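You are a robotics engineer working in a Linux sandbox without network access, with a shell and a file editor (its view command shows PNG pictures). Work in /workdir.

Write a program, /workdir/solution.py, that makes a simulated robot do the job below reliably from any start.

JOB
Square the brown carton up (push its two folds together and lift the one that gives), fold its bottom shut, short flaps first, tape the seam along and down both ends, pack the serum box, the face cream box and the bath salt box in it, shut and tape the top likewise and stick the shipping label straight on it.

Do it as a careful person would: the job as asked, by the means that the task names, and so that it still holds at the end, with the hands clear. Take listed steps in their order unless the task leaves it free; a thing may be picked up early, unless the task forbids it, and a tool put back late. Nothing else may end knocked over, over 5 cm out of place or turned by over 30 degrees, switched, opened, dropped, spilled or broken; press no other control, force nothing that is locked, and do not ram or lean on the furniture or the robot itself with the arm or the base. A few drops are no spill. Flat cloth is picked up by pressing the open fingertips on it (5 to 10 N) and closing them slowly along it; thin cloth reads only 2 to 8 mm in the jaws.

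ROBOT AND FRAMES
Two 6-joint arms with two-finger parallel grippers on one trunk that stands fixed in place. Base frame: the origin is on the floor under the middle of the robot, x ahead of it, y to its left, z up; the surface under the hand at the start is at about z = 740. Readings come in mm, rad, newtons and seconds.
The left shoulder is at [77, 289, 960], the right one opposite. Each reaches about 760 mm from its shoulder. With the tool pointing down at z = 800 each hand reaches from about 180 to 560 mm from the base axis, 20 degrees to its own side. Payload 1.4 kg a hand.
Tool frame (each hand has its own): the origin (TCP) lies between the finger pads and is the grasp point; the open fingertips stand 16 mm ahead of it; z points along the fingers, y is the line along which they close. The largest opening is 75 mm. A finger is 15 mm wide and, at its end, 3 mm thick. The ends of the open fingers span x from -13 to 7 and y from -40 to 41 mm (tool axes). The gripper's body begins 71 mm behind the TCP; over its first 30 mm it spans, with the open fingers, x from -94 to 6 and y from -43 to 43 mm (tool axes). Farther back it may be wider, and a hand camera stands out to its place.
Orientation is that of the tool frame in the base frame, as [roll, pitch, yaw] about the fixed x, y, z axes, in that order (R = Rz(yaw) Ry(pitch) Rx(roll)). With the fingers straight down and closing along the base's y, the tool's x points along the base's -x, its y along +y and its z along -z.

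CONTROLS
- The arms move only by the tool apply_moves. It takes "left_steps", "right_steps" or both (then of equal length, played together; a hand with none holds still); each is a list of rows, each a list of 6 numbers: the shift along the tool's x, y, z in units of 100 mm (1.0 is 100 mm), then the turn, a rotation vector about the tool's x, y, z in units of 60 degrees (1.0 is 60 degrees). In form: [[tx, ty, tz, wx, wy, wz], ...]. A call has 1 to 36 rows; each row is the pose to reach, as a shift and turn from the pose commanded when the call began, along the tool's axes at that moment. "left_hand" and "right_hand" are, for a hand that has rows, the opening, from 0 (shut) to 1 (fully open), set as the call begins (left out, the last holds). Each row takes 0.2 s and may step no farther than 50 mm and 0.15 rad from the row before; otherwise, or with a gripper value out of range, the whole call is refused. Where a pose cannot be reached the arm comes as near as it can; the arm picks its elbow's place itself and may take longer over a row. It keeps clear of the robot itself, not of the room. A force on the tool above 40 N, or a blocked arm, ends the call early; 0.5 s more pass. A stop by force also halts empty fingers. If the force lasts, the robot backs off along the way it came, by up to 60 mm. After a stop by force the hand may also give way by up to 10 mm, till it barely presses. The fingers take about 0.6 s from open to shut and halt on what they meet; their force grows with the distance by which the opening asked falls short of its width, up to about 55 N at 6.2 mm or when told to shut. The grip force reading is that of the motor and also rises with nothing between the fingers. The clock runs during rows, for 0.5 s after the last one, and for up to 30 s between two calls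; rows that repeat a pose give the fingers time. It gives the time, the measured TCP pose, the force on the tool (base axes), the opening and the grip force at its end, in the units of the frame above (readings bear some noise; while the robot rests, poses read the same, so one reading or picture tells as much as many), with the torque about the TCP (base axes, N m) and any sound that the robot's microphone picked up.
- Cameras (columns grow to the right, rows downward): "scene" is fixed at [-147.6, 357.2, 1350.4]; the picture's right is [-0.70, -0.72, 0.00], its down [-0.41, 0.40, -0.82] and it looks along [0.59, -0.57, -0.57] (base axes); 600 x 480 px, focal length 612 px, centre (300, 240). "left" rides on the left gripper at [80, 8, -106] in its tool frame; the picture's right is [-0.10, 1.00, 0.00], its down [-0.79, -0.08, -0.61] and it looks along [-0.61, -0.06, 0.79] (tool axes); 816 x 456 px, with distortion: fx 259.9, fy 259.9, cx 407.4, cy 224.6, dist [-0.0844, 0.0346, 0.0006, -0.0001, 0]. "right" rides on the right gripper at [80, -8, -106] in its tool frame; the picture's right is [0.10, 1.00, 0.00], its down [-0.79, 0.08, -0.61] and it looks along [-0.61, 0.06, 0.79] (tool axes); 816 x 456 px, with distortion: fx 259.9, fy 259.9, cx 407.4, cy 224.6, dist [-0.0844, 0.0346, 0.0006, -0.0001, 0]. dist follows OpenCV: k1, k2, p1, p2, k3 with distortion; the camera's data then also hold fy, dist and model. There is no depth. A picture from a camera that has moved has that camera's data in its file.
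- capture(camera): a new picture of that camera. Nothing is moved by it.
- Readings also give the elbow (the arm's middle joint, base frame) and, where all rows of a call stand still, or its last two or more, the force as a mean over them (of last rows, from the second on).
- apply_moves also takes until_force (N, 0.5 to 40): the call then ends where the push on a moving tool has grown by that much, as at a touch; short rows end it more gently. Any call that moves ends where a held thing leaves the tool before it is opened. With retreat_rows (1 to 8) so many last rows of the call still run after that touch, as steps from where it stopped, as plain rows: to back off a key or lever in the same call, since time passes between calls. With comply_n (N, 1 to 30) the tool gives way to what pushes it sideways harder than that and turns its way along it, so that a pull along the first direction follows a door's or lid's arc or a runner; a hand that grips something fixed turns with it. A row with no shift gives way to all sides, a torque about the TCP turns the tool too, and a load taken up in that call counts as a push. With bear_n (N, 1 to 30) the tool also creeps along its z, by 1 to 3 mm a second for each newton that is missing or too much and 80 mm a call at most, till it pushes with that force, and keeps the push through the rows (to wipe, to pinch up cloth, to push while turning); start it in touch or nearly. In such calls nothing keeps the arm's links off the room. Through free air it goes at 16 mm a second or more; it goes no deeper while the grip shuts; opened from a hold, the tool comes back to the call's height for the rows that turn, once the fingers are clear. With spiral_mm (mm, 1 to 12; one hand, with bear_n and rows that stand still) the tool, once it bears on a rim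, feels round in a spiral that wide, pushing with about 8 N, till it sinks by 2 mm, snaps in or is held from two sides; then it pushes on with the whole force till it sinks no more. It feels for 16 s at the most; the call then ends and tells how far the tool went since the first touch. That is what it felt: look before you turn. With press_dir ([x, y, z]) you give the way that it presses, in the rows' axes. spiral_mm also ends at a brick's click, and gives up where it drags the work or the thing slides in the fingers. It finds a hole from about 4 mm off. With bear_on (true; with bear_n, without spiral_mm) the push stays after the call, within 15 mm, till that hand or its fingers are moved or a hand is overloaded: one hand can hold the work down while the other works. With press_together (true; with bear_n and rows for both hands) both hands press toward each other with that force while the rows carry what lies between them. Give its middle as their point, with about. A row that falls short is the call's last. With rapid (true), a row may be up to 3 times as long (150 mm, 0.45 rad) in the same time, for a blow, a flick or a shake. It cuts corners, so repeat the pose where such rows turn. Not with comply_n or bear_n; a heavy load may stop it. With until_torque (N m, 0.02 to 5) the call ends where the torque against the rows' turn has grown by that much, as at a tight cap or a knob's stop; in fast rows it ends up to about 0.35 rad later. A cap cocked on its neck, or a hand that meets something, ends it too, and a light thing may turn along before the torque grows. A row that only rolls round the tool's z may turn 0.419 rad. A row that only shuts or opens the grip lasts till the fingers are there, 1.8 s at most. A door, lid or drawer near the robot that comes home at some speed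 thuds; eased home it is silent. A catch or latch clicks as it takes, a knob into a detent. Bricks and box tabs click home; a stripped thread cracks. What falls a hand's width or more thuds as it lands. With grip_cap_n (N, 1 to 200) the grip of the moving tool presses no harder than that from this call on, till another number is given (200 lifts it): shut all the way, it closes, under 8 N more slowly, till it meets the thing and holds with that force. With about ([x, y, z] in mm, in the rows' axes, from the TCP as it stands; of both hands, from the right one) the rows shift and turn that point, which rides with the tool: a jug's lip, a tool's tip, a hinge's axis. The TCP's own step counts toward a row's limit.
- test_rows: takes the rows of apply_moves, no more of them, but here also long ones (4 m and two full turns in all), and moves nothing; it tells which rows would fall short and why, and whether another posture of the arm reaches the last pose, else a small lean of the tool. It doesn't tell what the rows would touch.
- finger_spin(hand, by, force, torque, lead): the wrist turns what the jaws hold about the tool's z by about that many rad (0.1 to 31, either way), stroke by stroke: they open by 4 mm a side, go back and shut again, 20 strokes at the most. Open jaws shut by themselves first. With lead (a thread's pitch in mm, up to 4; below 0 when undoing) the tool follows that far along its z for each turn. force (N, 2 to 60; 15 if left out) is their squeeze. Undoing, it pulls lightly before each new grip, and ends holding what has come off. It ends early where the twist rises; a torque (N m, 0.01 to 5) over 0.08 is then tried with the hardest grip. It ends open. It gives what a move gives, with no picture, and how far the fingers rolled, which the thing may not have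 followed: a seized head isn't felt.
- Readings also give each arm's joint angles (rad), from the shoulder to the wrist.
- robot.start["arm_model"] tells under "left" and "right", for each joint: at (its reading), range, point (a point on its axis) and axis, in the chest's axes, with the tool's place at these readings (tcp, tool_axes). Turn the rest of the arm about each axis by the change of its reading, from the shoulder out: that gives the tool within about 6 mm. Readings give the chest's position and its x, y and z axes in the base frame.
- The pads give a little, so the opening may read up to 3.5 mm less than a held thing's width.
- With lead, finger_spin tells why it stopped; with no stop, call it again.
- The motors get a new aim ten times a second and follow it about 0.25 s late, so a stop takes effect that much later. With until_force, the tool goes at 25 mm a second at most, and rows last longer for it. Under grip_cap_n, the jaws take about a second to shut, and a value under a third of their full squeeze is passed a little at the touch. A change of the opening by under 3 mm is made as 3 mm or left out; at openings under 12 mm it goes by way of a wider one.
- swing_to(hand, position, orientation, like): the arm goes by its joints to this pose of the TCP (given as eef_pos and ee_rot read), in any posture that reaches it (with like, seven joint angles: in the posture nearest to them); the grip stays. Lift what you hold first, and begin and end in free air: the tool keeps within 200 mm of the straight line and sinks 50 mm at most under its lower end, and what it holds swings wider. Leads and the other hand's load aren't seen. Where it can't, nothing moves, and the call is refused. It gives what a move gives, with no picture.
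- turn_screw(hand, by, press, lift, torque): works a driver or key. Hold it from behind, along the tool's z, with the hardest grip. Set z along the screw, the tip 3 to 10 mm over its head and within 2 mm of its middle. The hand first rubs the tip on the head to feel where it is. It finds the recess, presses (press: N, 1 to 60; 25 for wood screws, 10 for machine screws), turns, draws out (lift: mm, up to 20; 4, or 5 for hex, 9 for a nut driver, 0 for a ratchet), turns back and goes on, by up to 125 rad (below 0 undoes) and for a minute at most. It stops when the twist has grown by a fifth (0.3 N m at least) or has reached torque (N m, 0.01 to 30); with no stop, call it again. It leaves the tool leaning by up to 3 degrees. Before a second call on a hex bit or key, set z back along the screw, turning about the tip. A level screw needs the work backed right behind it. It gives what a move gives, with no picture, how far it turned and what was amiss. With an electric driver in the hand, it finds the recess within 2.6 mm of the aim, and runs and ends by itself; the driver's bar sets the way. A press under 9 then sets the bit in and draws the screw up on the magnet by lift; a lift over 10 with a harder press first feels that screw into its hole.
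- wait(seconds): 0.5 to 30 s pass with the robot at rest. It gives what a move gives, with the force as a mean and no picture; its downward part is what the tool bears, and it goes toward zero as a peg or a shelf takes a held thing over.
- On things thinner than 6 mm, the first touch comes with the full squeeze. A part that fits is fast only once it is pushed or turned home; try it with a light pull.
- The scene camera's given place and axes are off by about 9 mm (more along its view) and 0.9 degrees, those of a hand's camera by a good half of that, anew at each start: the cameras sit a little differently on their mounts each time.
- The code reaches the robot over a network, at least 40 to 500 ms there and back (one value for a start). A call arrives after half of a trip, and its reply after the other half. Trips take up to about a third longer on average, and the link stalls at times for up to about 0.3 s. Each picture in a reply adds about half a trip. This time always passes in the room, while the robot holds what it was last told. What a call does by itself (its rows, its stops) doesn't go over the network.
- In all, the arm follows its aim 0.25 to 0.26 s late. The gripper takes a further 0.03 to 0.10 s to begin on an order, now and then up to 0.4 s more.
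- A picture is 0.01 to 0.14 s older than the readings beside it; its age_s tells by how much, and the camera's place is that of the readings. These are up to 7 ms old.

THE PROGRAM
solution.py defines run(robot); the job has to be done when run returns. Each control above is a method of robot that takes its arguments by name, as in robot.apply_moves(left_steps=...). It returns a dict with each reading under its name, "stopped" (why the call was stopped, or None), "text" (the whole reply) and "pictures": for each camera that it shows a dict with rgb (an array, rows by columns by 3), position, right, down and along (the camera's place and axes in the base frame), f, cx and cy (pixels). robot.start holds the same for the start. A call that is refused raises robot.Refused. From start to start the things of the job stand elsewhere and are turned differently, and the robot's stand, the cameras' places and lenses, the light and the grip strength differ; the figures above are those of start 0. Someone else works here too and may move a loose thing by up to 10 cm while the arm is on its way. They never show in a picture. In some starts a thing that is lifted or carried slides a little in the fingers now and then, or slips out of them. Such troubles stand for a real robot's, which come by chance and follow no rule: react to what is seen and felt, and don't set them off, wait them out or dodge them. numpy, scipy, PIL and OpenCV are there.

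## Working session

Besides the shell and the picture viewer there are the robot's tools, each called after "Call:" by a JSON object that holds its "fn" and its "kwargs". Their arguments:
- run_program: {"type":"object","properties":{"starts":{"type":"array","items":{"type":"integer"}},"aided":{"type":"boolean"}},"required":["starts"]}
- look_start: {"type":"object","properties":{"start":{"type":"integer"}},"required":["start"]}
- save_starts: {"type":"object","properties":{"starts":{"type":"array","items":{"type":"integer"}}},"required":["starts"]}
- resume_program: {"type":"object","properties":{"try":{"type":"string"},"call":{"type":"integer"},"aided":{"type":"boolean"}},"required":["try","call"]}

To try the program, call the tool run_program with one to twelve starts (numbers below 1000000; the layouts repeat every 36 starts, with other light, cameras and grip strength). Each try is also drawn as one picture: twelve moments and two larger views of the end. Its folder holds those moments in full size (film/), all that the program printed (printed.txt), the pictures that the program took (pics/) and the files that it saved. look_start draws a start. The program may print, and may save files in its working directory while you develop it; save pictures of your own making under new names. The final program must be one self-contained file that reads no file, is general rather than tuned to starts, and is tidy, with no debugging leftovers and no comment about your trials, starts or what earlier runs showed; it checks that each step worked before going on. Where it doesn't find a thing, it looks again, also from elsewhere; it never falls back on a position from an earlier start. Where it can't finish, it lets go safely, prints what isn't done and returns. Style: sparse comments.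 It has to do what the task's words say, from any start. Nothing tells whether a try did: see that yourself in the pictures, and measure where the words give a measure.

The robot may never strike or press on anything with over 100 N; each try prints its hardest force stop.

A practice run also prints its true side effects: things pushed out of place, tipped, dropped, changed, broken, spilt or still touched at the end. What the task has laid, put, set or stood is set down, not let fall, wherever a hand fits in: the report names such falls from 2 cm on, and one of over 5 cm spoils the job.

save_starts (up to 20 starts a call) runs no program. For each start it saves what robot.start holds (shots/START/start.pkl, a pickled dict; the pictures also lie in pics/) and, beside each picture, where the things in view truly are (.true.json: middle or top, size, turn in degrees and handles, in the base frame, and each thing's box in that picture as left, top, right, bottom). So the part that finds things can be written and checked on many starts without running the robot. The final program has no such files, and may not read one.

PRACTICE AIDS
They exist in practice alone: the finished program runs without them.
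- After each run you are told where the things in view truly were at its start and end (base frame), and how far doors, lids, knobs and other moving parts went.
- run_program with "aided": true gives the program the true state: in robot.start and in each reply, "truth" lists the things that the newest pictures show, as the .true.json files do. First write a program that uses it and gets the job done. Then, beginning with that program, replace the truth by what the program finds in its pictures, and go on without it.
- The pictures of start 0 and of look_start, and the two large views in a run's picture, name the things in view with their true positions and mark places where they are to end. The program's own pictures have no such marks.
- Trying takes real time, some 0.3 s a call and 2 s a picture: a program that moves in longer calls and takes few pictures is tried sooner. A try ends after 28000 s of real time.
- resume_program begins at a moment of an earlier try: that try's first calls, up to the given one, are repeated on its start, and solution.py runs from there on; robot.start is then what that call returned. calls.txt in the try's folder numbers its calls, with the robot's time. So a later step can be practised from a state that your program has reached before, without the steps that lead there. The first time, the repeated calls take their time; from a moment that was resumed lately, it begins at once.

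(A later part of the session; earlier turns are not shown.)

```bash
cd /workdir; cat lib/b2_cam.py lib/b3_find.py
```

```text
from b_motion import *


# ---------------------------------------------------------------- the hand cameras

def nudge(x):
    return pose(x[:3], Rotation.from_rotvec(x[3:6]).as_matrix())


def pick_pixels(image, uv):
    flat = uv.reshape(len(uv), -1, 2).astype(np.float32)
    return cv2.remap(image, flat, None, cv2.INTER_LINEAR).reshape(uv.shape[:-1] + image.shape[2:])


class View:
    """A hand camera's picture, with the arms as they stood."""

    def __init__(self, picture, arm, other, opening=None):
        self.rgb, self.arm, self.q, self.opening = picture["rgb"], arm, arm.q, arm.opening if opening is None else opening
        self.log = (2048 * cv2.GaussianBlur(np.log(self.rgb + np.float32(8)), (0, 0), 0.8)).astype(np.int16)
        self.K = np.array([[picture["f"], 0, picture["cx"]], [0, picture.get("fy", picture["f"]), picture["cy"]], [0, 0, 1.0]])
        self.dist = np.array(picture.get("dist", np.zeros(5)), float)
        self.blockers, self.outlines = other.balls(other.q) if other else [], False
        self.place(arm.at @ arm.mount)

    def place(self, T):
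        """Sets the camera's pose and masks both hands."""
        self.T, self.eye = T, T[:3, 3]
        mask = np.zeros(self.rgb.shape[:2], np.uint8)
        outer = hand_balls(self.opening)[:22, :3]
        B = np.r_[outer, np.clip(outer, [-99, -self.opening / 2, -99], [99, self.opening / 2, 99])]
        for part in (B[0::2], B[1::2], grid_of((-92, 8), (-42, 42), (-64, -105))):
            cv2.fillConvexPoly(mask, cv2.convexHull(self.pixels(put(inv(self.arm.mount), part)).astype(np.int32)), 1)
        for *centre, radius in self.blockers:
            ray = put(inv(T), centre)
            if ray[2] > max(radius + 15, 0.4 * np.linalg.norm(ray)):
                rim = ray + (radius + 10) * heading(np.arange(0, 360, 45)) @ frame(ray, Y + 0.01).T
                cv2.fillConvexPoly(mask, self.pixels(rim).astype(np.int32), 1)
        mask[[0, -1]] = mask[:, [0, -1]] = 1
        self.free = 1 - cv2.dilate(mask, np.ones((9, 9)))

    def pixels(self, local):
        n = np.clip(local[..., :2] / np.maximum(local[..., 2:], 1e-3), -3, 3)
        r2 = dot(n, n)[..., None]
        k1, k2, p1, p2, _ = self.dist
        n = n * (1 + k1 * r2 + k2 * r2 * r2 + 2 * (n @ [p2, p1])[..., None]) + r2 * [p2, p1]
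        return n * self.K.diagonal()[:2] + self.K[:2, 2]

    def project(self, P):
        return self.pixels((P - self.eye) @ self.T[:3, :3])

    def local_rays(self, uv):
        n = cv2.undistortPointsIter(np.asarray(uv, float).reshape(-1, 1, 2), self.K, self.dist, None, None, (3, 20, 1e-6))
        return unit(np.c_[n.reshape(-1, 2), np.ones(len(n))])

    def filtered(self, kind):
        """The view without dark print ("plain"), or with colour alone ("tint"), which shows only outlines."""
        view = copy.copy(self)
        if kind == "plain":
            view.log = cv2.morphologyEx(self.log, cv2.MORPH_CLOSE, cv2.getStructuringElement(cv2.MORPH_ELLIPSE, (9, 9)))
        if kind == "tint":
            view.log, view.outlines = cv2.transform(self.log, 1.5 * np.eye(3) - 0.5), True
        return view

    def colours(self, uv):
        return pick_pixels(self.log, uv) / np.float32(2048)

    def shows(self, P, solids=(), own=()):
        """Which points lie in the picture and behind neither a hand nor a solid."""
        seen = (pick_pixels(self.free, self.project(P)) > 0) & ((P - self.eye) @ self.T[:3, 2] > 20)
        for i, (T, half) in enumerate([*own, *solids]):
            eye, way = put(inv(T), self.eye), (P - self.eye) @ T[:3, :3] + 1e-9
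            ends = np.sort([(-half - eye) / way, (half - eye) / way], 0)
            first, last = ends[0].max(-1), ends[1].min(-1)
            behind = (first > 1 - 6 / np.linalg.norm(way, axis=-1)) & (i >= len(own) or not self.outlines)
            seen &= (first > last) | (last < 0) | behind
        return seen

    def edges_near(self, P, D, reach):
        """For pieces P +- D of a model's edges: the likeliest edge pixel within reach mm, its normal and strength."""
        uv, along = self.project(P), (self.project(P + D) - self.project(P - D)) / 2
        normal = unit(along[:, ::-1] * [-1, 1] + 1e-9)
        across = np.maximum(reach * self.K[0, 0] / np.linalg.norm(P - self.eye, axis=1), 2.5)[:, None] * np.linspace(-1, 1, 25)
        grid = uv[:, None, None] + across[..., None, None] * normal[:, None, None] + np.linspace(-0.8, 0.8, 5)[:, None] * along[:, None, None]
        step = np.linalg.norm((self.colours(grid + normal[:, None, None]) - self.colours(grid - normal[:, None, None])).mean(2), axis=-1)
        before, here, after = step[:, :-2], step[:, 1:-1], step[:, 2:]
        worth = (here >= before) * (here > after) * here / (here + 0.12)
        k, rows = np.argmax(worth * np.exp(-0.7 * np.linspace(-1, 1, 23) ** 2), 1), np.arange(len(P))
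        peak = np.clip(0.5 * (before - after) / np.minimum(before + after - 2 * here, -1e-6), -1, 1)[rows, k]
        return uv + ((k - 11 + peak) * across[:, 13])[:, None] * normal, normal, worth[rows, k]

    def from_above(self, xs, ys, z, solids=()):
        """The picture on a level plane, as (red, blue, brightness) against the table's colour, and where it is valid."""
        P = np.stack(np.broadcast_arrays(xs[:, None], ys[None], z), -1).astype(np.float32)
        steep = self.eye[2] - z > 0.4 * np.linalg.norm(P - self.eye, axis=-1)
        colour = (self.colours(self.project(P)) - self.arm.wood) @ np.array([[1, 0, 0], [-1, -1, 1], [0, 1, 0]], np.float32)
        return colour, self.shows(P, solids) & steep


def features(view):
    grey = cv2.cvtColor(view.rgb, cv2.COLOR_RGB2GRAY)
    hands = cv2.dilate(1 - view.free[8:-8, 8:-8], np.ones((83, 83))) & (view.rgb[8:-8, 8:-8, 0] < 92)
    free = view.free & (1 - cv2.dilate(np.pad(hands, 8), np.ones((9, 9))))
    points, codes = cv2.SIFT_create(1500, contrastThreshold=0.01, edgeThreshold=12).detectAndCompute(grey, free)
    return view.local_rays([k.pt for k in points]), np.sqrt(codes / codes.sum(1, keepdims=True))


def skewness(a, b, t):
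    """By what angle rays a and b, from eyes t apart, miss each other, and its weight."""
    at, bt = np.cross(a, t), np.cross(b, t)
    weight = 1 / np.sqrt(dot(at, at) + dot(bt, bt) + 100.0)
    return dot(a, bt) * weight, weight


def meeting(a, b, t):
    """How far along the rays a and b they come nearest."""
    c = dot(a, b)
    return np.stack([dot(a, t) - c * dot(b, t), c * dot(a, t) - dot(b, t)]) / np.maximum(1 - c * c, 1e-6)


class Calibration:
    """Joint offsets, arm bases and camera mounts, from features that the views share."""

    SPREAD = np.r_[[0.035] * 6, 8, 8, 8, 0.01, 0.01, 1e-4, 7, 7, 7, 0.01, 0.01, 0.01]
    SLACK = np.r_[[0.7] * 3, [0.0015] * 3]

    def __init__(self, views):
        self.views, self.features = views, [features(v) for v in views]
        self.x = np.zeros(36 + 6 * len(views))
        self.spread = np.r_[self.SPREAD, self.SPREAD, np.tile(self.SLACK, len(views))]

    def arm_model(self, hand, x):
        x, at = x[18 * HANDS.index(hand):][:18], pose(root(hand))
        return at @ nudge(x[6:12]) @ inv(at), x[:6], nominal_mount(hand) @ nudge(x[12:])

    def poses(self, x):
        model = {h: self.arm_model(h, x) for h in HANDS}
        T = np.array([model[v.arm.hand][0] @ fk(v.arm.hand, v.q + model[v.arm.hand][1]) @ model[v.arm.hand][2] for v in self.views])
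        slack = x[36:].reshape(-1, 6)
        return pose(T[:, :3, 3] + slack[:, :3], Rotation.from_rotvec(slack[:, 3:]).as_matrix() @ T[:, :3, :3])

    def match(self, gate, ratio):
        T, found = self.poses(self.x), []
        for i, j in itertools.combinations(range(len(T)), 2):
            (a, A), (b, B) = self.features[i], self.features[j]
            like = A @ B.T
            k = like.argmax(1)
            rows = np.arange(len(k))
            mutual, best = like.argmax(0)[k] == rows, like[rows, k]
            like[rows, k] = 0
            a, b = a, b[k]
            wa, wb, t = a @ T[i, :3, :3].T, b @ T[j, :3, :3].T, T[j, :3, 3] - T[i, :3, 3]
            far = meeting(wa, wb, t)
            keep = mutual & (1 - best < ratio ** 2 * (1 - like.max(1))) & (np.abs(skewness(wa, wb, t)[0]) < gate)
            keep &= ((far > 60) & (far < 2500)).all(0) | (dot(wa, wb) > np.cos(gate))
            found.append(np.c_[np.tile([i, j], (keep.sum(), 1)), a[keep], b[keep]])
        found = np.concatenate(found)
        self.i, self.j, self.a, self.b = found[:, 0].astype(int), found[:, 1].astype(int), found[:, 2:5], found[:, 5:]

    def rays(self, T):
        return spun(T[self.i], self.a), spun(T[self.j], self.b), T[self.j, :3, 3] - T[self.i, :3, 3]

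    def step(self, scale):
        T, n = self.poses(self.x), len(self.views)
        a, b, t = self.rays(T)
        self.miss, weight = skewness(a, b, t)
        shift = np.cross(a, b)
        J = np.zeros((len(a), n, 6))
        rows = np.arange(len(a))
        J[rows, self.i] = np.c_[-shift, np.cross(a, np.cross(b, t))] * weight[:, None]
        J[rows, self.j] = np.c_[shift, np.cross(b, np.cross(t, a))] * weight[:, None]
        trust = 1 / (1 + (self.miss / scale) ** 2) / max(scale, 0.004)
        J = J.reshape(len(a), -1) * trust[:, None]
        moved = np.array([self.poses(self.x + 1e-5 * e) for e in np.eye(len(self.x))[:36]])
        D = np.concatenate([moved[..., :3, 3] - T[:, :3, 3], rotvec(moved[..., :3, :3] @ np.swapaxes(T[:, :3, :3], 1, 2))], -1)
        D = np.r_[D.reshape(36, -1) / 1e-5, np.eye(6 * n)]
        self.x -= np.linalg.solve(D @ (J.T @ J) @ D.T + np.diag(self.spread ** -2), D @ (J.T @ (self.miss * trust)) + self.x / self.spread ** 2)

    def solve(self):
        self.match(0.2, 0.75)
        for scale in np.geomspace(0.06, 0.003, 16):
            self.step(scale)
        self.match(0.012, 0.85)
        for scale in (0.005, 0.004, 0.003, 0.003, 0.002, 0.002):
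            self.step(scale)

    def apply(self, level=np.eye(4)):
        """Hands the result, moved by level, to the arms and views. Gives the points that were seen well."""
        T = level @ self.poses(self.x)
        for view, camera in zip(self.views, T):
            base, view.arm.offset, view.arm.mount = self.arm_model(view.arm.hand, self.x)
            view.arm.base = level @ base
            view.place(camera)
        a, b, t = self.rays(T)
        far = meeting(a, b, t)
        good = (np.abs(self.miss) < 0.003) & (far.min(0) > 60) & (far.max(0) < 3000 * np.linalg.norm(np.cross(a, b), axis=1))
        return (T[self.i, :3, 3] + far[0][:, None] * a)[good]
from b2_cam import *


# ---------------------------------------------------------------- finding things

TINTS = dict(teal=(-0.72, 0.2), pink=(0.16, 0.33), yellow=(-0.04, -0.47), white=(-0.15, 0.22), red=(0.69, 0.2))


def placed(p, z=TABLE):
    p = np.asarray(p, float)
    return pose(p[..., :3] * [1, 1, 0] + z * Z, rot(Z, p[..., 2]))


def loop(points):
    return np.stack([points, np.roll(points, 1, 0)], 1)


def rectangle(x0, x1, y0, y1, z):
    return loop(np.array([[x0, y0, z], [x1, y0, z], [x1, y1, z], [x0, y1, z]], float))


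def circle(x, y, z, radius):
    return loop([x, y, z] + radius / 0.987 * heading(np.arange(0, 360, 22.5)))


def block(x0, x1, y0, y1, z0, z1):
    """The edges and the solid of a cuboid."""
    top, foot = rectangle(x0, x1, y0, y1, z1), rectangle(x0, x1, y0, y1, z0)
    low, high = np.array([x0, y0, z0]), np.array([x1, y1, z1])
    return np.r_[top, np.stack([top[:, 0], foot[:, 0]], 1), foot], box((low + high) / 2, np.eye(3), (high - low) / 2 - 0.5)


def patch(tint, weight, xs, ys, z):
    return [(tint, weight / len(xs) / len(ys), x, y, z) for x in xs for y in ys]


def carried(T, edges, solids):
    return put(T, edges), [(T @ S, half) for S, half in solids]


class Shape:
    """A rigid thing on the table: its edges, its solids and its coloured patches. Its state is (x, y, yaw)."""

    spread = np.array([30.0, 30, 20])

    def __init__(self, edges, solids=(), patches=(), period=360, look=None):
        self.edges, self.solids, self.patches, self.period, self.look = np.array(edges, float), solids, patches, period, look

    def model(self, p):
        return carried(placed(p), self.edges, self.solids)


def pieces(edges, counts=None):
    """Edges cut into pieces: their middles, their half vectors, and how many each edge gave."""
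    way = edges[:, 1] - edges[:, 0]
    counts = np.ceil(np.linalg.norm(way, axis=1) / 22).astype(int) if counts is None else counts
    edge = np.repeat(np.arange(len(edges)), counts)
    at = (np.arange(len(edge)) - (np.cumsum(counts) - counts)[edge] + 0.5) / counts[edge]
    return edges[edge, 0] + at[:, None] * way[edge], (way / counts[:, None] / 2)[edge], counts


def fit(views, model, p, spread, solids=(), reaches=(12, 8, 5, 3.5), faint=0.0):
    """Moves a model's edges onto those in the pictures that are more than faint. Gives its state, the share that was found, and their number."""
    start = p = np.array(p, float)
    counts = pieces(model(p)[0])[2]
    for reach in reaches:
        edges, own = model(p)
        P, D, _ = pieces(edges, counts)
        moved = np.array([pieces(model(p + 0.01 * e)[0], counts)[0] for e in np.diag(spread)])
        rows = []
        for v in views:
            seen = v.shows(P, solids, own)
            if seen.any():
                at, normal, worth = v.edges_near(P[seen], D[seen], reach)
                mm = np.linalg.norm(P[seen] - v.eye, axis=1) / v.K[0, 0]
                miss = dot(v.project(P[seen]) - at, normal) * mm
                slope = (dot(v.project(moved[:, seen]) - at, normal) * mm - miss) / 0.01
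                rows.append(np.c_[miss, np.maximum(worth - faint, 0), np.hypot(0.7 * mm, 1.0), slope.T])
        if not rows:
            return start, 0.0, 0
        rows = np.concatenate(rows)
        (miss, worth, noise), J, step = rows[:, :3].T, rows[:, 3:], np.zeros(len(p))
        for _ in range(5):
            weight = worth / noise ** 2 / (1 + ((miss + J @ step) / (0.3 * reach)) ** 2) ** 2
            step = -np.linalg.solve(J.T * weight @ J + np.eye(len(p)), J.T @ (weight * miss) + (p - start) / spread)
        p = p + step * spread
    found = np.minimum(worth / 0.4, 1) * np.exp(-0.5 * ((miss + J @ step) / noise) ** 2)
    return p, found.mean(), len(found)


def top_view(views, xs, ys, z, tints=()):
    """Means over the views, on a level plane: each tint's likelihood, and the edges as (cos, sin) of twice their angle."""
    total, count = 0.0, 0.0
    for v in views:
        colour, valid = v.from_above(xs, ys, z)
        gx, gy = np.gradient(colour, axis=(0, 1))
        strength = np.sqrt(dot(gx, gx) + dot(gy, gy))
        layers = [k / (strength + 1e-3) / (strength + 0.04) for k in (dot(gx, gx) - dot(gy, gy), 2 * dot(gx, gy))]
        for tint in tints:
            off = np.maximum(colour[..., 2] + 0.8, 0) / 2 if tint == "dark" else np.linalg.norm(colour[..., :2] - np.float32(TINTS[tint]), axis=-1)
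            layers.append(np.exp(-0.5 * (off / 0.13) ** 2))
        total, count = total + np.array(layers) * valid, count + valid
    return [cv2.GaussianBlur(k.astype(np.float32), (0, 0), 1.5) for k in total / (count + 0.3)]


def search(views, shape, p, span, turn, best=3):
    """The likeliest states of a shape within span mm (in x and y) and turn degrees of p."""
    edges, solids = shape.model(p)
    P, D, _ = pieces(put(inv(placed(p)), edges))
    level = np.abs(unit(D)[:, 2]) < 0.1
    if isinstance(shape, Shape):
        level &= P[:, 2] > P[:, 2].max() - 12
    else:
        level &= np.any([v.shows(put(placed(p), P), solids) for v in views], 0)
    P, normal = P[level], np.arctan2(D[level, 0], -D[level, 1])
    tints = sorted({t[0] for t in shape.patches})
    spots = np.r_[P, np.reshape([t[2:] for t in shape.patches], (-1, 3))]
    heights = spots[:, 2].max() - 10 * np.round((spots[:, 2].max() - spots[:, 2]) / 10 - 0.25)
    res, size = 2.5, np.linalg.norm(spots[:, :2], axis=1).max(initial=0)
    border, (nx, ny) = int(size / res) + 2, (np.broadcast_to(span, 2) / res).astype(int)
    xs, ys = (p[i] + res * np.arange(-n - border, n + border + 1) for i, n in enumerate((nx, ny)))
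    maps = {z: top_view(views, xs, ys, TABLE + z, tints) for z in set(heights)}
    turn = min(turn, shape.period / 2)
    yaws = p[2] + np.linspace(-turn, turn, 2 * int(np.radians(turn) * size / 7) + 3)
    score = np.zeros((len(yaws), 2 * nx + 1, 2 * ny + 1), np.float16)
    for k, yaw in enumerate(yaws):
        cells = np.round(spots @ rot(Z, yaw).T / res).astype(int) + border
        terms = [[(0, np.cos(a) / len(P)), (1, np.sin(a) / len(P))] for a in 2 * (normal + np.radians(yaw))]
        terms += [[(2 + tints.index(t[0]), t[1])] for t in shape.patches]
        score[k] = sum(np.float32(weight) * maps[z][layer][i:i + 2 * nx + 1, j:j + 2 * ny + 1]
                       for (i, j, _), z, term in zip(cells, heights, terms) for layer, weight in term)
    found = []
    for _ in range(best):
        k, i, j = np.unravel_index(score.argmax(), score.shape)
        found.append((np.r_[xs[i + border], ys[j + border], yaws[k], p[3:]], float(score[k, i, j])))
        score[np.abs(wrap(yaws - yaws[k], shape.period)) < 12, max(i - 5, 0):i + 6, max(j - 5, 0):j + 7] = -1
    return found


SIZES = {"serum box": np.array([110.0, 38, 38]), "bath salt box": np.array([85.0, 50, 32]), "face cream box": np.array([56.0, 56, 41])}


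def box_shape(name, tint):
    a, b, h = SIZES[name] * [0.5, 0.5, 1]
    edges, solid = block(-a, a, -b, b, 0, h)
    patches = patch(tint, 1, np.linspace(6 - a, a - 6, 6), np.linspace(6 - b, b - 6, 4), h)
    patches += patch(tint, -0.5, [-a - 22, a + 22], [-b, 0, b], h) + patch(tint, -0.5, [-a, 0, a], [-b - 22, b + 22], h)
    return Shape(edges, [solid], patches, 90 if a == b else 180, "tint")


def flat_shape():
    edges = [[[260, -50, 12], [260, 50, 12]], [[-110, -50, 5], [-110, 50, 5]]]
    for s in (-1, 1):
        edges += [[[44, 126 * s, 12], [256, 126 * s, 12]], [[-106, 122 * s, 5], [36, 122 * s, 11]], [[43, 55 * s, 12], [43, 124 * s, 12]],
                  [[37, 55 * s, 11], [37, 120 * s, 11]], [[257, 55 * s, 12], [257, 124 * s, 12]], [[-107, 55 * s, 5], [-107, 120 * s, 5]]]
    return Shape(edges)


def gun_shape():
    edges, solid = block(-152, -32.5, -28.5, -6, 12.5, 45.5)
    patches = patch("red", 0.6, [18, 37, 56], [-11, 8, 27], 52) + patch("red", 0.6, range(-145, -35, 15), [-25, -9], 29)
    return Shape(np.r_[circle(37.3, 7.8, 52, 37), circle(37.3, 7.8, 52, 54), edges], [solid],
                 patches + patch("red", -0.5, range(-145, -35, 15), [-45, 11], 29), 360, "tint")


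def label_shape(z=75, dark=0.3):
    """Its x points from the free end into the dark feeder."""
    patches = patch("white", 1 - dark, range(-50, 51, 20), [-33, -11, 11, 33], z) + patch("dark", dark, range(-15, 16, 15), [-48, 48], z)
    return Shape(rectangle(-57, 57, -38, 38, z), [], patches, 180, "plain")


SHAPES = {"flat carton": flat_shape(), "gun": gun_shape(), "label": label_shape(), "serum box": box_shape("serum box", "teal"),
          "bath salt box": box_shape("bath salt box", "yellow"), "face cream box": box_shape("face cream box", "pink")}

SURVEY = np.radians([[-18, 8, 90, 77, 88, -18], [48, -7, 147, 45, 145, -54], [15, 44, 69, 69, 125, -108], [19, 2, 125, 33, 59, -100],
                     [-53, 3, 141, 49, 27, 103], [5, 43, 74, 64, 55, 109], [27, -7, 155, -26, 88, 99], [3, 14, 80, 64, 91, 3],
                     [28, 17, 79, 73, 96, 28]])
OUTLINES = {"flat carton": ([75, 0, 6], [185, 126, 6]), "gun": ([0, 0, 28], [155, 65, 28]), "label": ([14, 0, 38], [74, 60, 38]),
            **{name: (size * Z / 2, size / 2) for name, size in SIZES.items()}}


def outline(name, p):
    middle, half = OUTLINES[name]
    return placed(p) @ pose(middle), np.array(half, float)


def find(views, name, near, span, turn, solids=()):
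    """A thing's state, and how well the pictures bear it out."""
    shape = SHAPES[name]
    plain = [v.filtered(shape.look) for v in views]
    p, score = search(views if shape.look == "tint" else plain, shape, np.array(near, float), span, turn, 1)[0]
    p, share, count = max((fit(plain, shape.model, p + d * Z, shape.spread, solids, (10, 7, 5, 3.5)) for d in (0, -4, 4)), key=lambda f: f[1])
    if name == "label":
        p[2] = wrap(p[2], 180)
    return p, share, count, score


def balance(views):
    """Takes each camera's colour of the table."""
    xs, ys = np.arange(300, 700, 10.0), np.arange(-500, 200, 10.0)
    for arm in {v.arm for v in views}:
        seen = [colour[valid] for colour, valid in (v.from_above(xs, ys, TABLE) for v in views if v.arm is arm)]
        red, blue, green = np.median([np.median(c, 0) for c in seen if len(c) > 100], 0)
        arm.wood = arm.wood + np.float32([red + green, green, blue + green])


def levelling(views, places):
    """The move of the whole calibration that puts the things on a level table at its height."""
    tilt = lambda x: pose([450, -150, TABLE + x[0]], rot(X, x[1]) @ rot(Y, x[2])) @ pose([-450, 150, -TABLE])

    def model(x):
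        edges, solids = zip(*(SHAPES[name].model(p) for name, p in zip(places, x[3:].reshape(-1, 3))))
        return carried(tilt(x), np.concatenate(edges), itertools.chain(*solids))

    x = fit(views, model, np.r_[0, 0, 0, np.ravel(list(places.values()))], np.r_[8, 0.6, 0.6, [10] * 3 * len(places)], (), (10, 7, 5, 3.5, 3.5))[0]
    return inv(tilt(x))


def straightness(layer):
    """For each row of a layer, its greatest mean along a line that is nearly that row."""
    rows, columns = np.indices(layer.shape)
    lines = (np.stack([columns, rows + k * (columns - columns.mean())], -1) for k in np.linspace(-0.06, 0.06, 25))
    return np.max([pick_pixels(layer, line).mean(1) for line in lines], 0)


def table_edges(views):
    """The x of the table's edge toward the robot, and the y of its right edge, where a wall may stand."""
    xs, ys = np.arange(120, 380, 2.0), np.arange(-600, 300, 2.0)
    front = xs[straightness(top_view(views, xs, ys, TABLE)[0]).argmax()]
    xs, ys = np.arange(front + 20, 650, 3.0), np.arange(-980, -750, 3.0)
    score = straightness(-top_view(views, xs, ys, TABLE)[0].T.copy())
    trace('side', int(100 * score.max()), ys[score.argmax()])  #D
    return front, ys[score.argmax() if score.max() > 0.16 else 0]


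def clutter(views, cloud, known, edge):
    """Boxes round whatever else stands on the table."""
    res = 5.0
    xs, ys = np.arange(edge + 20, 1000, res), np.arange(-750, 600, res)
    tiles = [v.from_above(xs, ys, TABLE + 10, [(T, half * [1.1, 1.1, 2.2]) for T, half in known]) for v in views]
    odd = sum(valid * (np.linalg.norm(c[..., :2], axis=-1) > 0.13) for c, valid in tiles) / (sum(valid for _, valid in tiles) + 1) > 0.55
    cells = np.stack(np.broadcast_arrays(xs[:, None], ys[None], TABLE + 5, 25.0), -1)[..., None, :]
    odd = cv2.morphologyEx((odd & (clearance(cells, known) > 0)).astype(np.uint8), cv2.MORPH_OPEN, np.ones((3, 3)))
    count, labels = cv2.connectedComponents(cv2.morphologyEx(odd, cv2.MORPH_CLOSE, np.ones((5, 5))))
    boxes = []
    for k in range(1, count):
        if (labels == k).sum() * res ** 2 > 9000:
            (x, y), size, yaw = cv2.minAreaRect(cells[labels == k][:, 0, :2].astype(np.float32))
            T, half = box([x, y, TABLE], rot(Z, yaw), np.r_[np.array(size) / 2 + 5, 400])
            P = cloud[box_gap(np.c_[cloud, 0 * cloud[:, 0]], T, half) < 0] - TABLE * Z
            boxes.append((T, np.r_[half[:2], 90]))
            if len(P) > 20:
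                lean, top = np.clip(np.polyfit(P[:, 2], P[:, 0], 1)[0], 0, 0.5), 1.3 * np.percentile(P[:, 2], 90)
                boxes += [(shifted(T, lean * low * X), np.r_[half[:2], min(low + 70, top)]) for low in np.arange(90, top, 70)]
    return boxes
```

```bash
cd /workdir; cat lib/b4_carton.py lib/b5_look.py
```

```text
from b3_find import *


# ---------------------------------------------------------------- the carton

ON_FLAPS, ON_BOTTOM = TABLE + 177, TABLE + 103


class Carton:
    """The carton standing on the table. Its upper flaps are L, R (short) and F, B (long); 0 is upright, 90 shut."""

    period, patches, faint = 180, (), 0.42
    spread = np.array([20.0, 20, 10, 3, 8, 8, 8, 8])

    def __init__(self, place, rim, **angles):
        self.rim, self.state = rim, np.r_[place[:3], 0.0, [angles.get(k, 0.0) for k in "LRFB"]]

    @property
    def state(self):
        return np.r_[self.centre, self.yaw, self.shear, [self.angle[k] for k in "LRFB"]]

    @state.setter
    def state(self, p):
        self.centre, self.yaw, self.shear, self.angle = np.array(p[:2], float), p[2], p[3], dict(zip("LRFB", p[4:]))
        self.u, self.v, self.across = heading(self.yaw), heading(self.yaw + 90), heading(self.yaw + 90 - self.shear)

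    def at(self, state):
        other = copy.copy(self)
        other.state = state
        return other

    def variants(self):
        """The carton as it may be if the last step has gone otherwise."""
        usual = np.array([(0, 0, -6, -6), (90, 90, -10, -10), (90, 90, -10, 42), (90, 90, 42, 42)])
        leaning = [self.at(np.r_[self.state[:3], shear, self.state[4:]]) for shear in (0, 13) if self.rim == ON_FLAPS and abs(shear - self.shear) > 6]
        return leaning + [self.at(np.r_[self.state[:3], 0, angles]) for angles in usual if np.abs(angles - self.state[4:]).sum() > 40]

    def merit(self, views):
        """What speaks for this state, apart from its edges."""
        return 0.0

    def point(self, u, v, up=0.0):
        return np.r_[self.centre, self.rim + up] + u * self.u + v * self.v

    def hinge(self, name):
        """Middle of the hinge, the way out, and half the hinge's length."""
        sign = 1 if name in "RB" else -1
        if name in "LR":
            return self.point(111.7 * sign, 0, -4), sign * heading(self.yaw - self.shear), 73
        return self.point(0, 0) + 76.7 * sign * self.across, sign * self.v, 110

    def flap_axes(self, name, angle):
        """Direction from the hinge to the free edge, and the outer normal."""
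        out, a = self.hinge(name)[1], np.radians(np.asarray(angle, float))[..., None]
        return np.cos(a) * Z - np.sin(a) * out, np.cos(a) * out + np.sin(a) * Z

    def flap(self, name, angle=None):
        at, _, half = self.hinge(name)
        d, n = self.flap_axes(name, self.angle[name] if angle is None else angle)
        return box(at + 37.5 * d, frame(n, d), [37.5, half, 2])

    def flap_grasp(self, name, angle, along, radius, skew, flip):
        """Tool poses that pinch a flap; at a skew of 0 they come over its edge, at -90 from its end at L or F."""
        (d, n), s, side = self.flap_axes(name, angle), np.radians(skew)[:, None], self.u if name in "FB" else self.across
        z = -np.cos(s) * d - np.sin(s) * side
        at = self.hinge(name)[0] + np.multiply.outer(along, side) + np.multiply.outer(radius, d)
        return pose(at, frame(z, flip[:, None] * np.cross(n, z)))

    def wall(self, name):
        at, out, half = self.hinge(name)
        height = (at[2] - TABLE) / 2
        return box(at - height * Z, frame(out, Z), [height, half + 2, 2])

    def parts(self, but=""):
        return [self.wall(k) for k in "LRFB"] + [self.flap(k) for k in "LRFB" if k not in but]

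    def bulk(self):
        top = self.rim + 75 * max(np.cos(np.radians(min(self.angle[k], 90))) for k in "LRFB")
        return [box(np.r_[self.centre, (top + TABLE) / 2], rot(Z, self.yaw), [113.5, 78.5, (top - TABLE) / 2])] + \
            [self.flap(k) for k in "LRFB" if self.angle[k] < -4]

    def flap_edges(self, name, angle):
        at, out, half = self.hinge(name)
        d, n = self.flap_axes(name, angle)
        a, b = (at + 0.5 * n + s * (half - 2) * np.cross(Z, out) for s in (-1, 1))
        return [[a + 76 * d, b + 76 * d], [a + 6 * d, a + 76 * d], [b + 6 * d, b + 76 * d], [a + out, b + out]]

    def model(self, p):
        c = self.at(p)
        edges = [edge for k in "LRFB" for edge in c.flap_edges(k, c.angle[k])[:3 + (self.angle[k] > 25)]]
        feet = np.array([c.point(0, 0, TABLE + 1 - c.rim) + 113 * a * c.u + 78 * b * c.across for a, b in ((1, 1), (1, -1), (-1, -1), (-1, 1))])
        return np.r_[edges, loop(feet), np.stack([feet, feet + (c.rim - TABLE - 4) * Z], 1)], c.parts()


class Sealed(Carton):
    """The standing carton with its upper flaps taped shut."""

    faint = 0.2

    def __init__(self, place, rim):
        super().__init__(place, rim, **dict.fromkeys("LRFB", 90.0))

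    def variants(self):
        return []

    def model(self, p):
        edges, solid = block(-113, 113, -78, 78, 1, self.rim - TABLE + 1)
        return carried(placed(p), edges, [solid])

    def merit(self, views):
        return 0.25 * np.nan_to_num(self.tape_shares(views)[0])

    def tape_shares(self, views):
        """How much of the seam, and of the end walls below it, shows the tape's colour; nan where they are not seen."""
        lines = [[self.point(u, 0, 1) for u in range(-100, 101, 10)]]
        lines += [[self.point(114 * s, 0, -down) for down in range(10, 41, 6)] for s in (-1, 1)]
        shares = []
        for line in lines:
            P, marks = np.array(line)[:, None] + np.array([-62, -50, -6, 0, 6, 50, 62])[:, None] * self.v, []
            for v in views:
                seen, blue = v.shows(P, self.model(self.state)[1]).all(1), v.colours(v.project(P)) @ [-1, 0, 1]
                if np.linalg.norm(v.project(P[0, 3]) - v.project(P[-1, 3])) > 7:
                    marks += list(np.sort(blue[seen][:, [0, 1, 5, 6]])[:, 1] - blue[seen, 2:5].mean(1) > 0.07)
            shares.append(np.mean(marks) if len(marks) > 3 else np.nan)
        return np.array(shares)


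class Lying(Carton):
    """The carton on its wall F, with its upper flaps toward the robot. Its centre is that of this wall."""

    def variants(self):
        return [self.at(np.r_[self.state[:3], shear, 0, 0, 0, 0]) for shear in (0, 18, 36, 54) if self.rim == ON_FLAPS and abs(shear - self.shear) > 8]

    def bulk(self):
        depth = self.rim - TABLE - 50.5
        lean = 78 * np.sin(np.radians(self.shear))
        return [box(np.r_[self.centre, TABLE + 79] + (depth - 126) / 2 * self.v + lean * self.u, rot(Z, self.yaw),
                    [113.5 + abs(lean), (depth + 126) / 2, 79])]

    def model(self, p):
        laid = pose(78.5 * heading(90 - p[3])[[0, 2, 1]], rot(X, 90)) @ pose([0, 0, 50.5 - self.rim])
        return carried(placed(p) @ laid, *super().model(np.r_[0, 0, 0, p[3:]]))


def support(views, edges, solids, others):
    """How much the pictures speak for each of several sets of edges, which are cut up alike."""
    counts = pieces(edges[0])[2]
    P, D = (np.concatenate(part) for part in zip(*(pieces(e, counts)[:2] for e in edges)))
    total = np.zeros(len(P))
    for v in views:
        seen = v.shows(P, others, solids)
        if seen.any():
            at, normal, worth = v.edges_near(P[seen], D[seen], 5)
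            miss = dot(v.project(P[seen]) - at, normal) * np.linalg.norm(P[seen] - v.eye, axis=1) / v.K[0, 0]
            total[seen] += np.clip((worth - Carton.faint) / 0.45, 0, 1) * np.exp(-0.5 * (miss / 3) ** 2) - 0.27
    return total.reshape(len(edges), -1).sum(1)


def follow(views, carton, span, turn, others=()):
    """The carton as the pictures show it near its last state, the share of its edges that was found, and their number."""
    refit = lambda c, p, *reaches: fit(views, c.model, p, c.spread, others, reaches, c.faint)
    last, angles = carton.state, np.arange(-34.0, 112, 2)
    starts = [last] + [p for p, _ in search(views, carton, last, span, turn)]
    carton = carton.at(max((refit(carton, p, 12, 8, 5) for p in starts), key=lambda f: f[1] + carton.at(f[0]).merit(views))[0])
    for k in "FBLR" if type(carton) is Carton else "":
        worth = support(views, np.array([carton.flap_edges(k, a)[:3] for a in angles]), carton.parts(k), others)
        carton.angle[k] = angles[np.argmax(worth - np.minimum(0.1 * np.abs(angles - last[4 + "LRFB".index(k)]), 3))]
    p, share, count = refit(carton, carton.state, 8, 6, 5, 3.5)
    return carton.at(p), share + 0.5 * carton.at(p).merit(views), count
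from b4_carton import *


# ---------------------------------------------------------------- looking

SIGHTLINES = orientations(-Z, 60, 10)
GAZES = frame([[0, -0.45, 1]] + [[s * x, y, 1] for x, y in ((0.4, -0.35), (0.75, -0.2), (0.9, 0.05)) for s in (-1, 1)], X)
UNSEEN = [box([600, 0, TABLE], np.eye(3), [430, 1200, 100]), box([900, 0, 900], np.eye(3), [280, 1200, 200])]


def is_sure(name, share, count, score):
    return count > 8 and share > 0.38 and score > (0.22 if name == "flat carton" else 0.6)


def strayed(p, last, period=360):
    return np.linalg.norm(p[:2] - last[:2]) + 1.5 * abs(wrap(p[2] - last[2], period))


class Finder(Mover):
    def __init__(self, robot):
        super().__init__(robot)
        self.places, self.clutter, self.carton, self.edge = {}, [], None, 150.0

    def things(self, *but):
        return self.clutter + [outline(name, p) for name, p in self.places.items() if name not in but]

    def room(self, *but):
        return TOP + self.things(*but)

    def around(self, *but):
        return self.room(*but) + (self.carton.bulk() if self.carton else [])

    def reach(self, hand, T, opening=None):
        """One hand goes to T while the other makes way."""
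        self.travel(self.around(), {} if opening is None else {hand: opening}, **{hand: T, OTHER[hand]: resting_pose(OTHER[hand])})

    def look(self, *hands):
        return [View(self.call("capture", camera=h)["pictures"][h], self.arms[h], self.arms[OTHER[h]]) for h in hands]

    def survey(self):
        """Looks the table over with both hands, calibrates the arms on these pictures and finds the things."""
        views = [View(self.robot.start["pictures"][h], self.arms[h], self.arms[OTHER[h]]) for h in HANDS]
        for q in SURVEY:
            self.travel(UNSEEN, **{h: fk(h, q) for h in HANDS})
            views += self.look(*HANDS)
        calibration = Calibration(views)
        calibration.solve()
        calibration.apply()
        balance(views)
        found = {name: find(views, name, [450, -150, 0], (260, 560), 180) for name in SHAPES}
        cloud = calibration.apply(levelling(views, {name: f[0] for name, f in found.items() if name != "label" and f[1] > 0.25}))
        found = {name: find(views, name, f[0], 15, 5) for name, f in found.items()}
        self.places = {name: f[0] for name, f in found.items()}
        self.edge, side = table_edges(views)
        self.clutter = clutter(views, cloud, self.things(), self.edge) + [box([500, side - 100, 900], np.eye(3), [800, 100, 700])]
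        self.surveyed(found, views)  #D
        for name, (_, *marks) in found.items():
            if not is_sure(name, *marks):
                self.locate(name)

    def viewpoint(self, hand, points, other, rise, swing):
        """A pose from which the hand's camera sees the points past its shut fingers, from rise degrees up."""
        arm, middle = self.arms[hand], points.mean(0)
        lens = View(self.robot.start["pictures"][hand], arm, None, 0.0)
        far = 1.7 * np.linalg.norm(points - middle, axis=1).max() + 60
        cameras = np.concatenate([pose(middle - k * far * SIGHTLINES[:, :, 2], SIGHTLINES @ gaze.T) for k in (0.8, 1.0, 1.25) for gaze in GAZES])
        w = Ways(arm, (cameras @ inv(arm.mount))[:, None])
        T = cameras[w.index]
        seen = pick_pixels(cv2.erode(lens.free, np.ones((15, 15))), lens.pixels((points - T[:, None, :3, 3]) @ T[:, :3, :3])).mean(1)
        wanted = heading(bearing(root(hand) - middle) + swing) * np.cos(np.radians(rise)) + np.sin(np.radians(rise)) * Z
        side = T[:, :3, 3] - middle
        w.bonus += 4 * seen + 5 * unit(side) @ wanted - np.linalg.norm(side, axis=1) / far
        w.margins["reach"] = w.margins["reach"] + 0.4
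        w.margins["other"] = (ball_gap(arm.reckoned(arm.solve(w.prune(1500).T[:, 0])[0], 0.0), other) - self.apart) / 45
        return w.clear("room", self.around(), 35).best()[0]

    def sight(self, points, hands=HANDS, rise=62.0, swings=(0, 0)):
        """Pictures of the points from above, each hand's from a side that is swung round from its own."""
        goals = {h: resting_pose(h) for h in HANDS}
        for h in hands:
            other = self.arms[OTHER[h]]
            goals[h] = self.viewpoint(h, points, other.reckoned(other.solve(goals[other.hand])[0], 0.0), rise, swings[HANDS.index(h)])
        self.travel(self.around(), dict.fromkeys(hands, 0), **goals)
        return self.look(*hands)

    def spot(self, name, views, span, turn=180):
        """Whether the pictures show a thing near its last place; if so, its place is renewed."""
        p, *marks = find(views, name, self.places[name], span, turn, self.carton.bulk() if self.carton else ())
        p, marks = self.spotted(name, views, span, turn, p, marks)  #D
        if is_sure(name, *marks):
            self.places[name] = p
        return is_sure(name, *marks)

    def glimpse(self, name, *hands):
        """Whether hands that are close to a thing see it in its place."""
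        views, shape, last = self.look(*hands), SHAPES[name], self.places[name]
        if name == "label":
            p, *marks = fit([v.filtered(shape.look) for v in views], shape.model, last, shape.spread, (), (10, 7, 5, 3.5))
            self.spotted(name, views, 50, 14, p, marks + [1], True)  #D
            return strayed(p, last) < 9 and marks[0] > 0.58
        p, *marks = find(views, name, last, 50, 14, self.carton.bulk() if self.carton else ())
        self.spotted(name, views, 50, 14, p, marks, True)  #D
        there = strayed(p, last, shape.period) < 20 and marks[0] > 0.4
        if there and name != "flat carton":
            self.places[name] = p
        return there

    def locate(self, name):
        y = self.places[name][1]
        hands = HANDS if abs(y) < 350 else ["left" if y > 0 else "right"]
        for span, rise, swing in ((130, 68, 0), (200, 75, 60), (400, 55, -40)):
            if self.spot(name, self.sight(corners(*outline(name, self.places[name]), span / 3), hands, rise, (swing, -swing)), span):
                return self.places[name]
        raise Failed(f"the {name} is not to be seen")

    def approach(self, name, go, hands, slack=12.0):
        """Goes to a thing and makes sure that it still lies there."""
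        last = self.places[name]
        go()
        if not self.glimpse(name, *hands):
            if strayed(self.locate(name), last, SHAPES[name].period) > slack:
                raise Moved(f"the {name} has moved")
            go()

    def likeliest(self, views, guesses, span, turn):
        fits = []
        for guess in guesses:
            fits.append(follow(views, guess, span, turn, self.things()))
            if fits[-1][1] > 0.47:
                break
        return self.tracked(views, span, turn, fits)  #D
        return max(fits, key=lambda f: f[1])

    def track(self, *others, rise=62, swings=(0, 0)):
        """Renews the carton's state; others are further ways in which it may have come to rest. Gives the pictures."""
        expected, views = self.carton, []
        guesses = [expected, *others, *expected.variants()]
        for span, turn, least, *side in ((110, 25, 0.43, rise, swings), (140, 45, 0.38, 70, (50, -50)), (200, 90, 0.28, 52, (-30, 30))):
            views += self.sight(corners(*guesses[0].bulk()[0], span / 5), HANDS, *side)
            found, share, count = self.likeliest(views, guesses, span, turn)
            agrees = type(found) is type(expected) and strayed(found.state, expected.state) < 12 and np.abs(found.state - expected.state)[4:].max() < 12
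            if share > (0.28 if agrees else least) and count > 40:
                self.carton = found
                return views
        raise Failed("the carton is not to be seen")

    def approach_carton(self, go, hands):
        """Goes to the carton and makes sure that it still stands there."""
        c = self.carton
        go()
        views = self.look(*hands)
        p, share, count = fit(views, c.model, c.state, c.spread, self.things(), (12, 8, 5, 3.5), c.faint)
        self.confirmed(views, p, share, count)  #D
        if count > 12 and (share < 0.4 or count > 25 and strayed(p, c.state) > 11):
            self.track()
            if strayed(self.carton.state, c.state) > 9:
                raise Moved("the carton has moved")
            self.carton = c
            go()

    def withdraw(self):
        """Stops all pushing and takes the empty hands back from whatever they touch."""
        free = [arm for arm in self.arms.values() if not len(arm.held)]
        with contextlib.suppress(Stopped):
            self.go(rows=3, **{h: arm.at for h, arm in self.arms.items()})
            self.go(hold=1, grips={arm.hand: min(arm.opening + 14, 75) for arm in free}, options=dict(grip_cap_n=200))
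        goals = {arm.hand: shifted(arm.at @ pose([0, 0, -45]), 25 * Z) for arm in free}
        with contextlib.suppress(Stopped):
            self.go(mm=15, **{h: T for h, T in goals.items() if self.arms[h].solve(T)[1] > 0.02})

    def persist(self, act, review, done=None, tries=4, passable=None):
        """Repeats act, and after it review, until done (or until act runs through). After the last try, passable is enough."""
        while tries > 0:
            if done and done():
                return
            try:
                tries -= 1
                act()
                if not done:
                    return
            except Moved as why:
                trace('MOVED', str(why))  #D
                tries += 0.7
                continue
            except Failed as why:
                trace('RETRY', str(why))  #D
                self.withdraw()
            try:
                review()
            except Stopped as why:
                trace('AGAIN', str(why))  #D
                self.withdraw()
                review()
        if not (done and done() or passable and passable()):
            raise Failed("it did not work in several tries")
```

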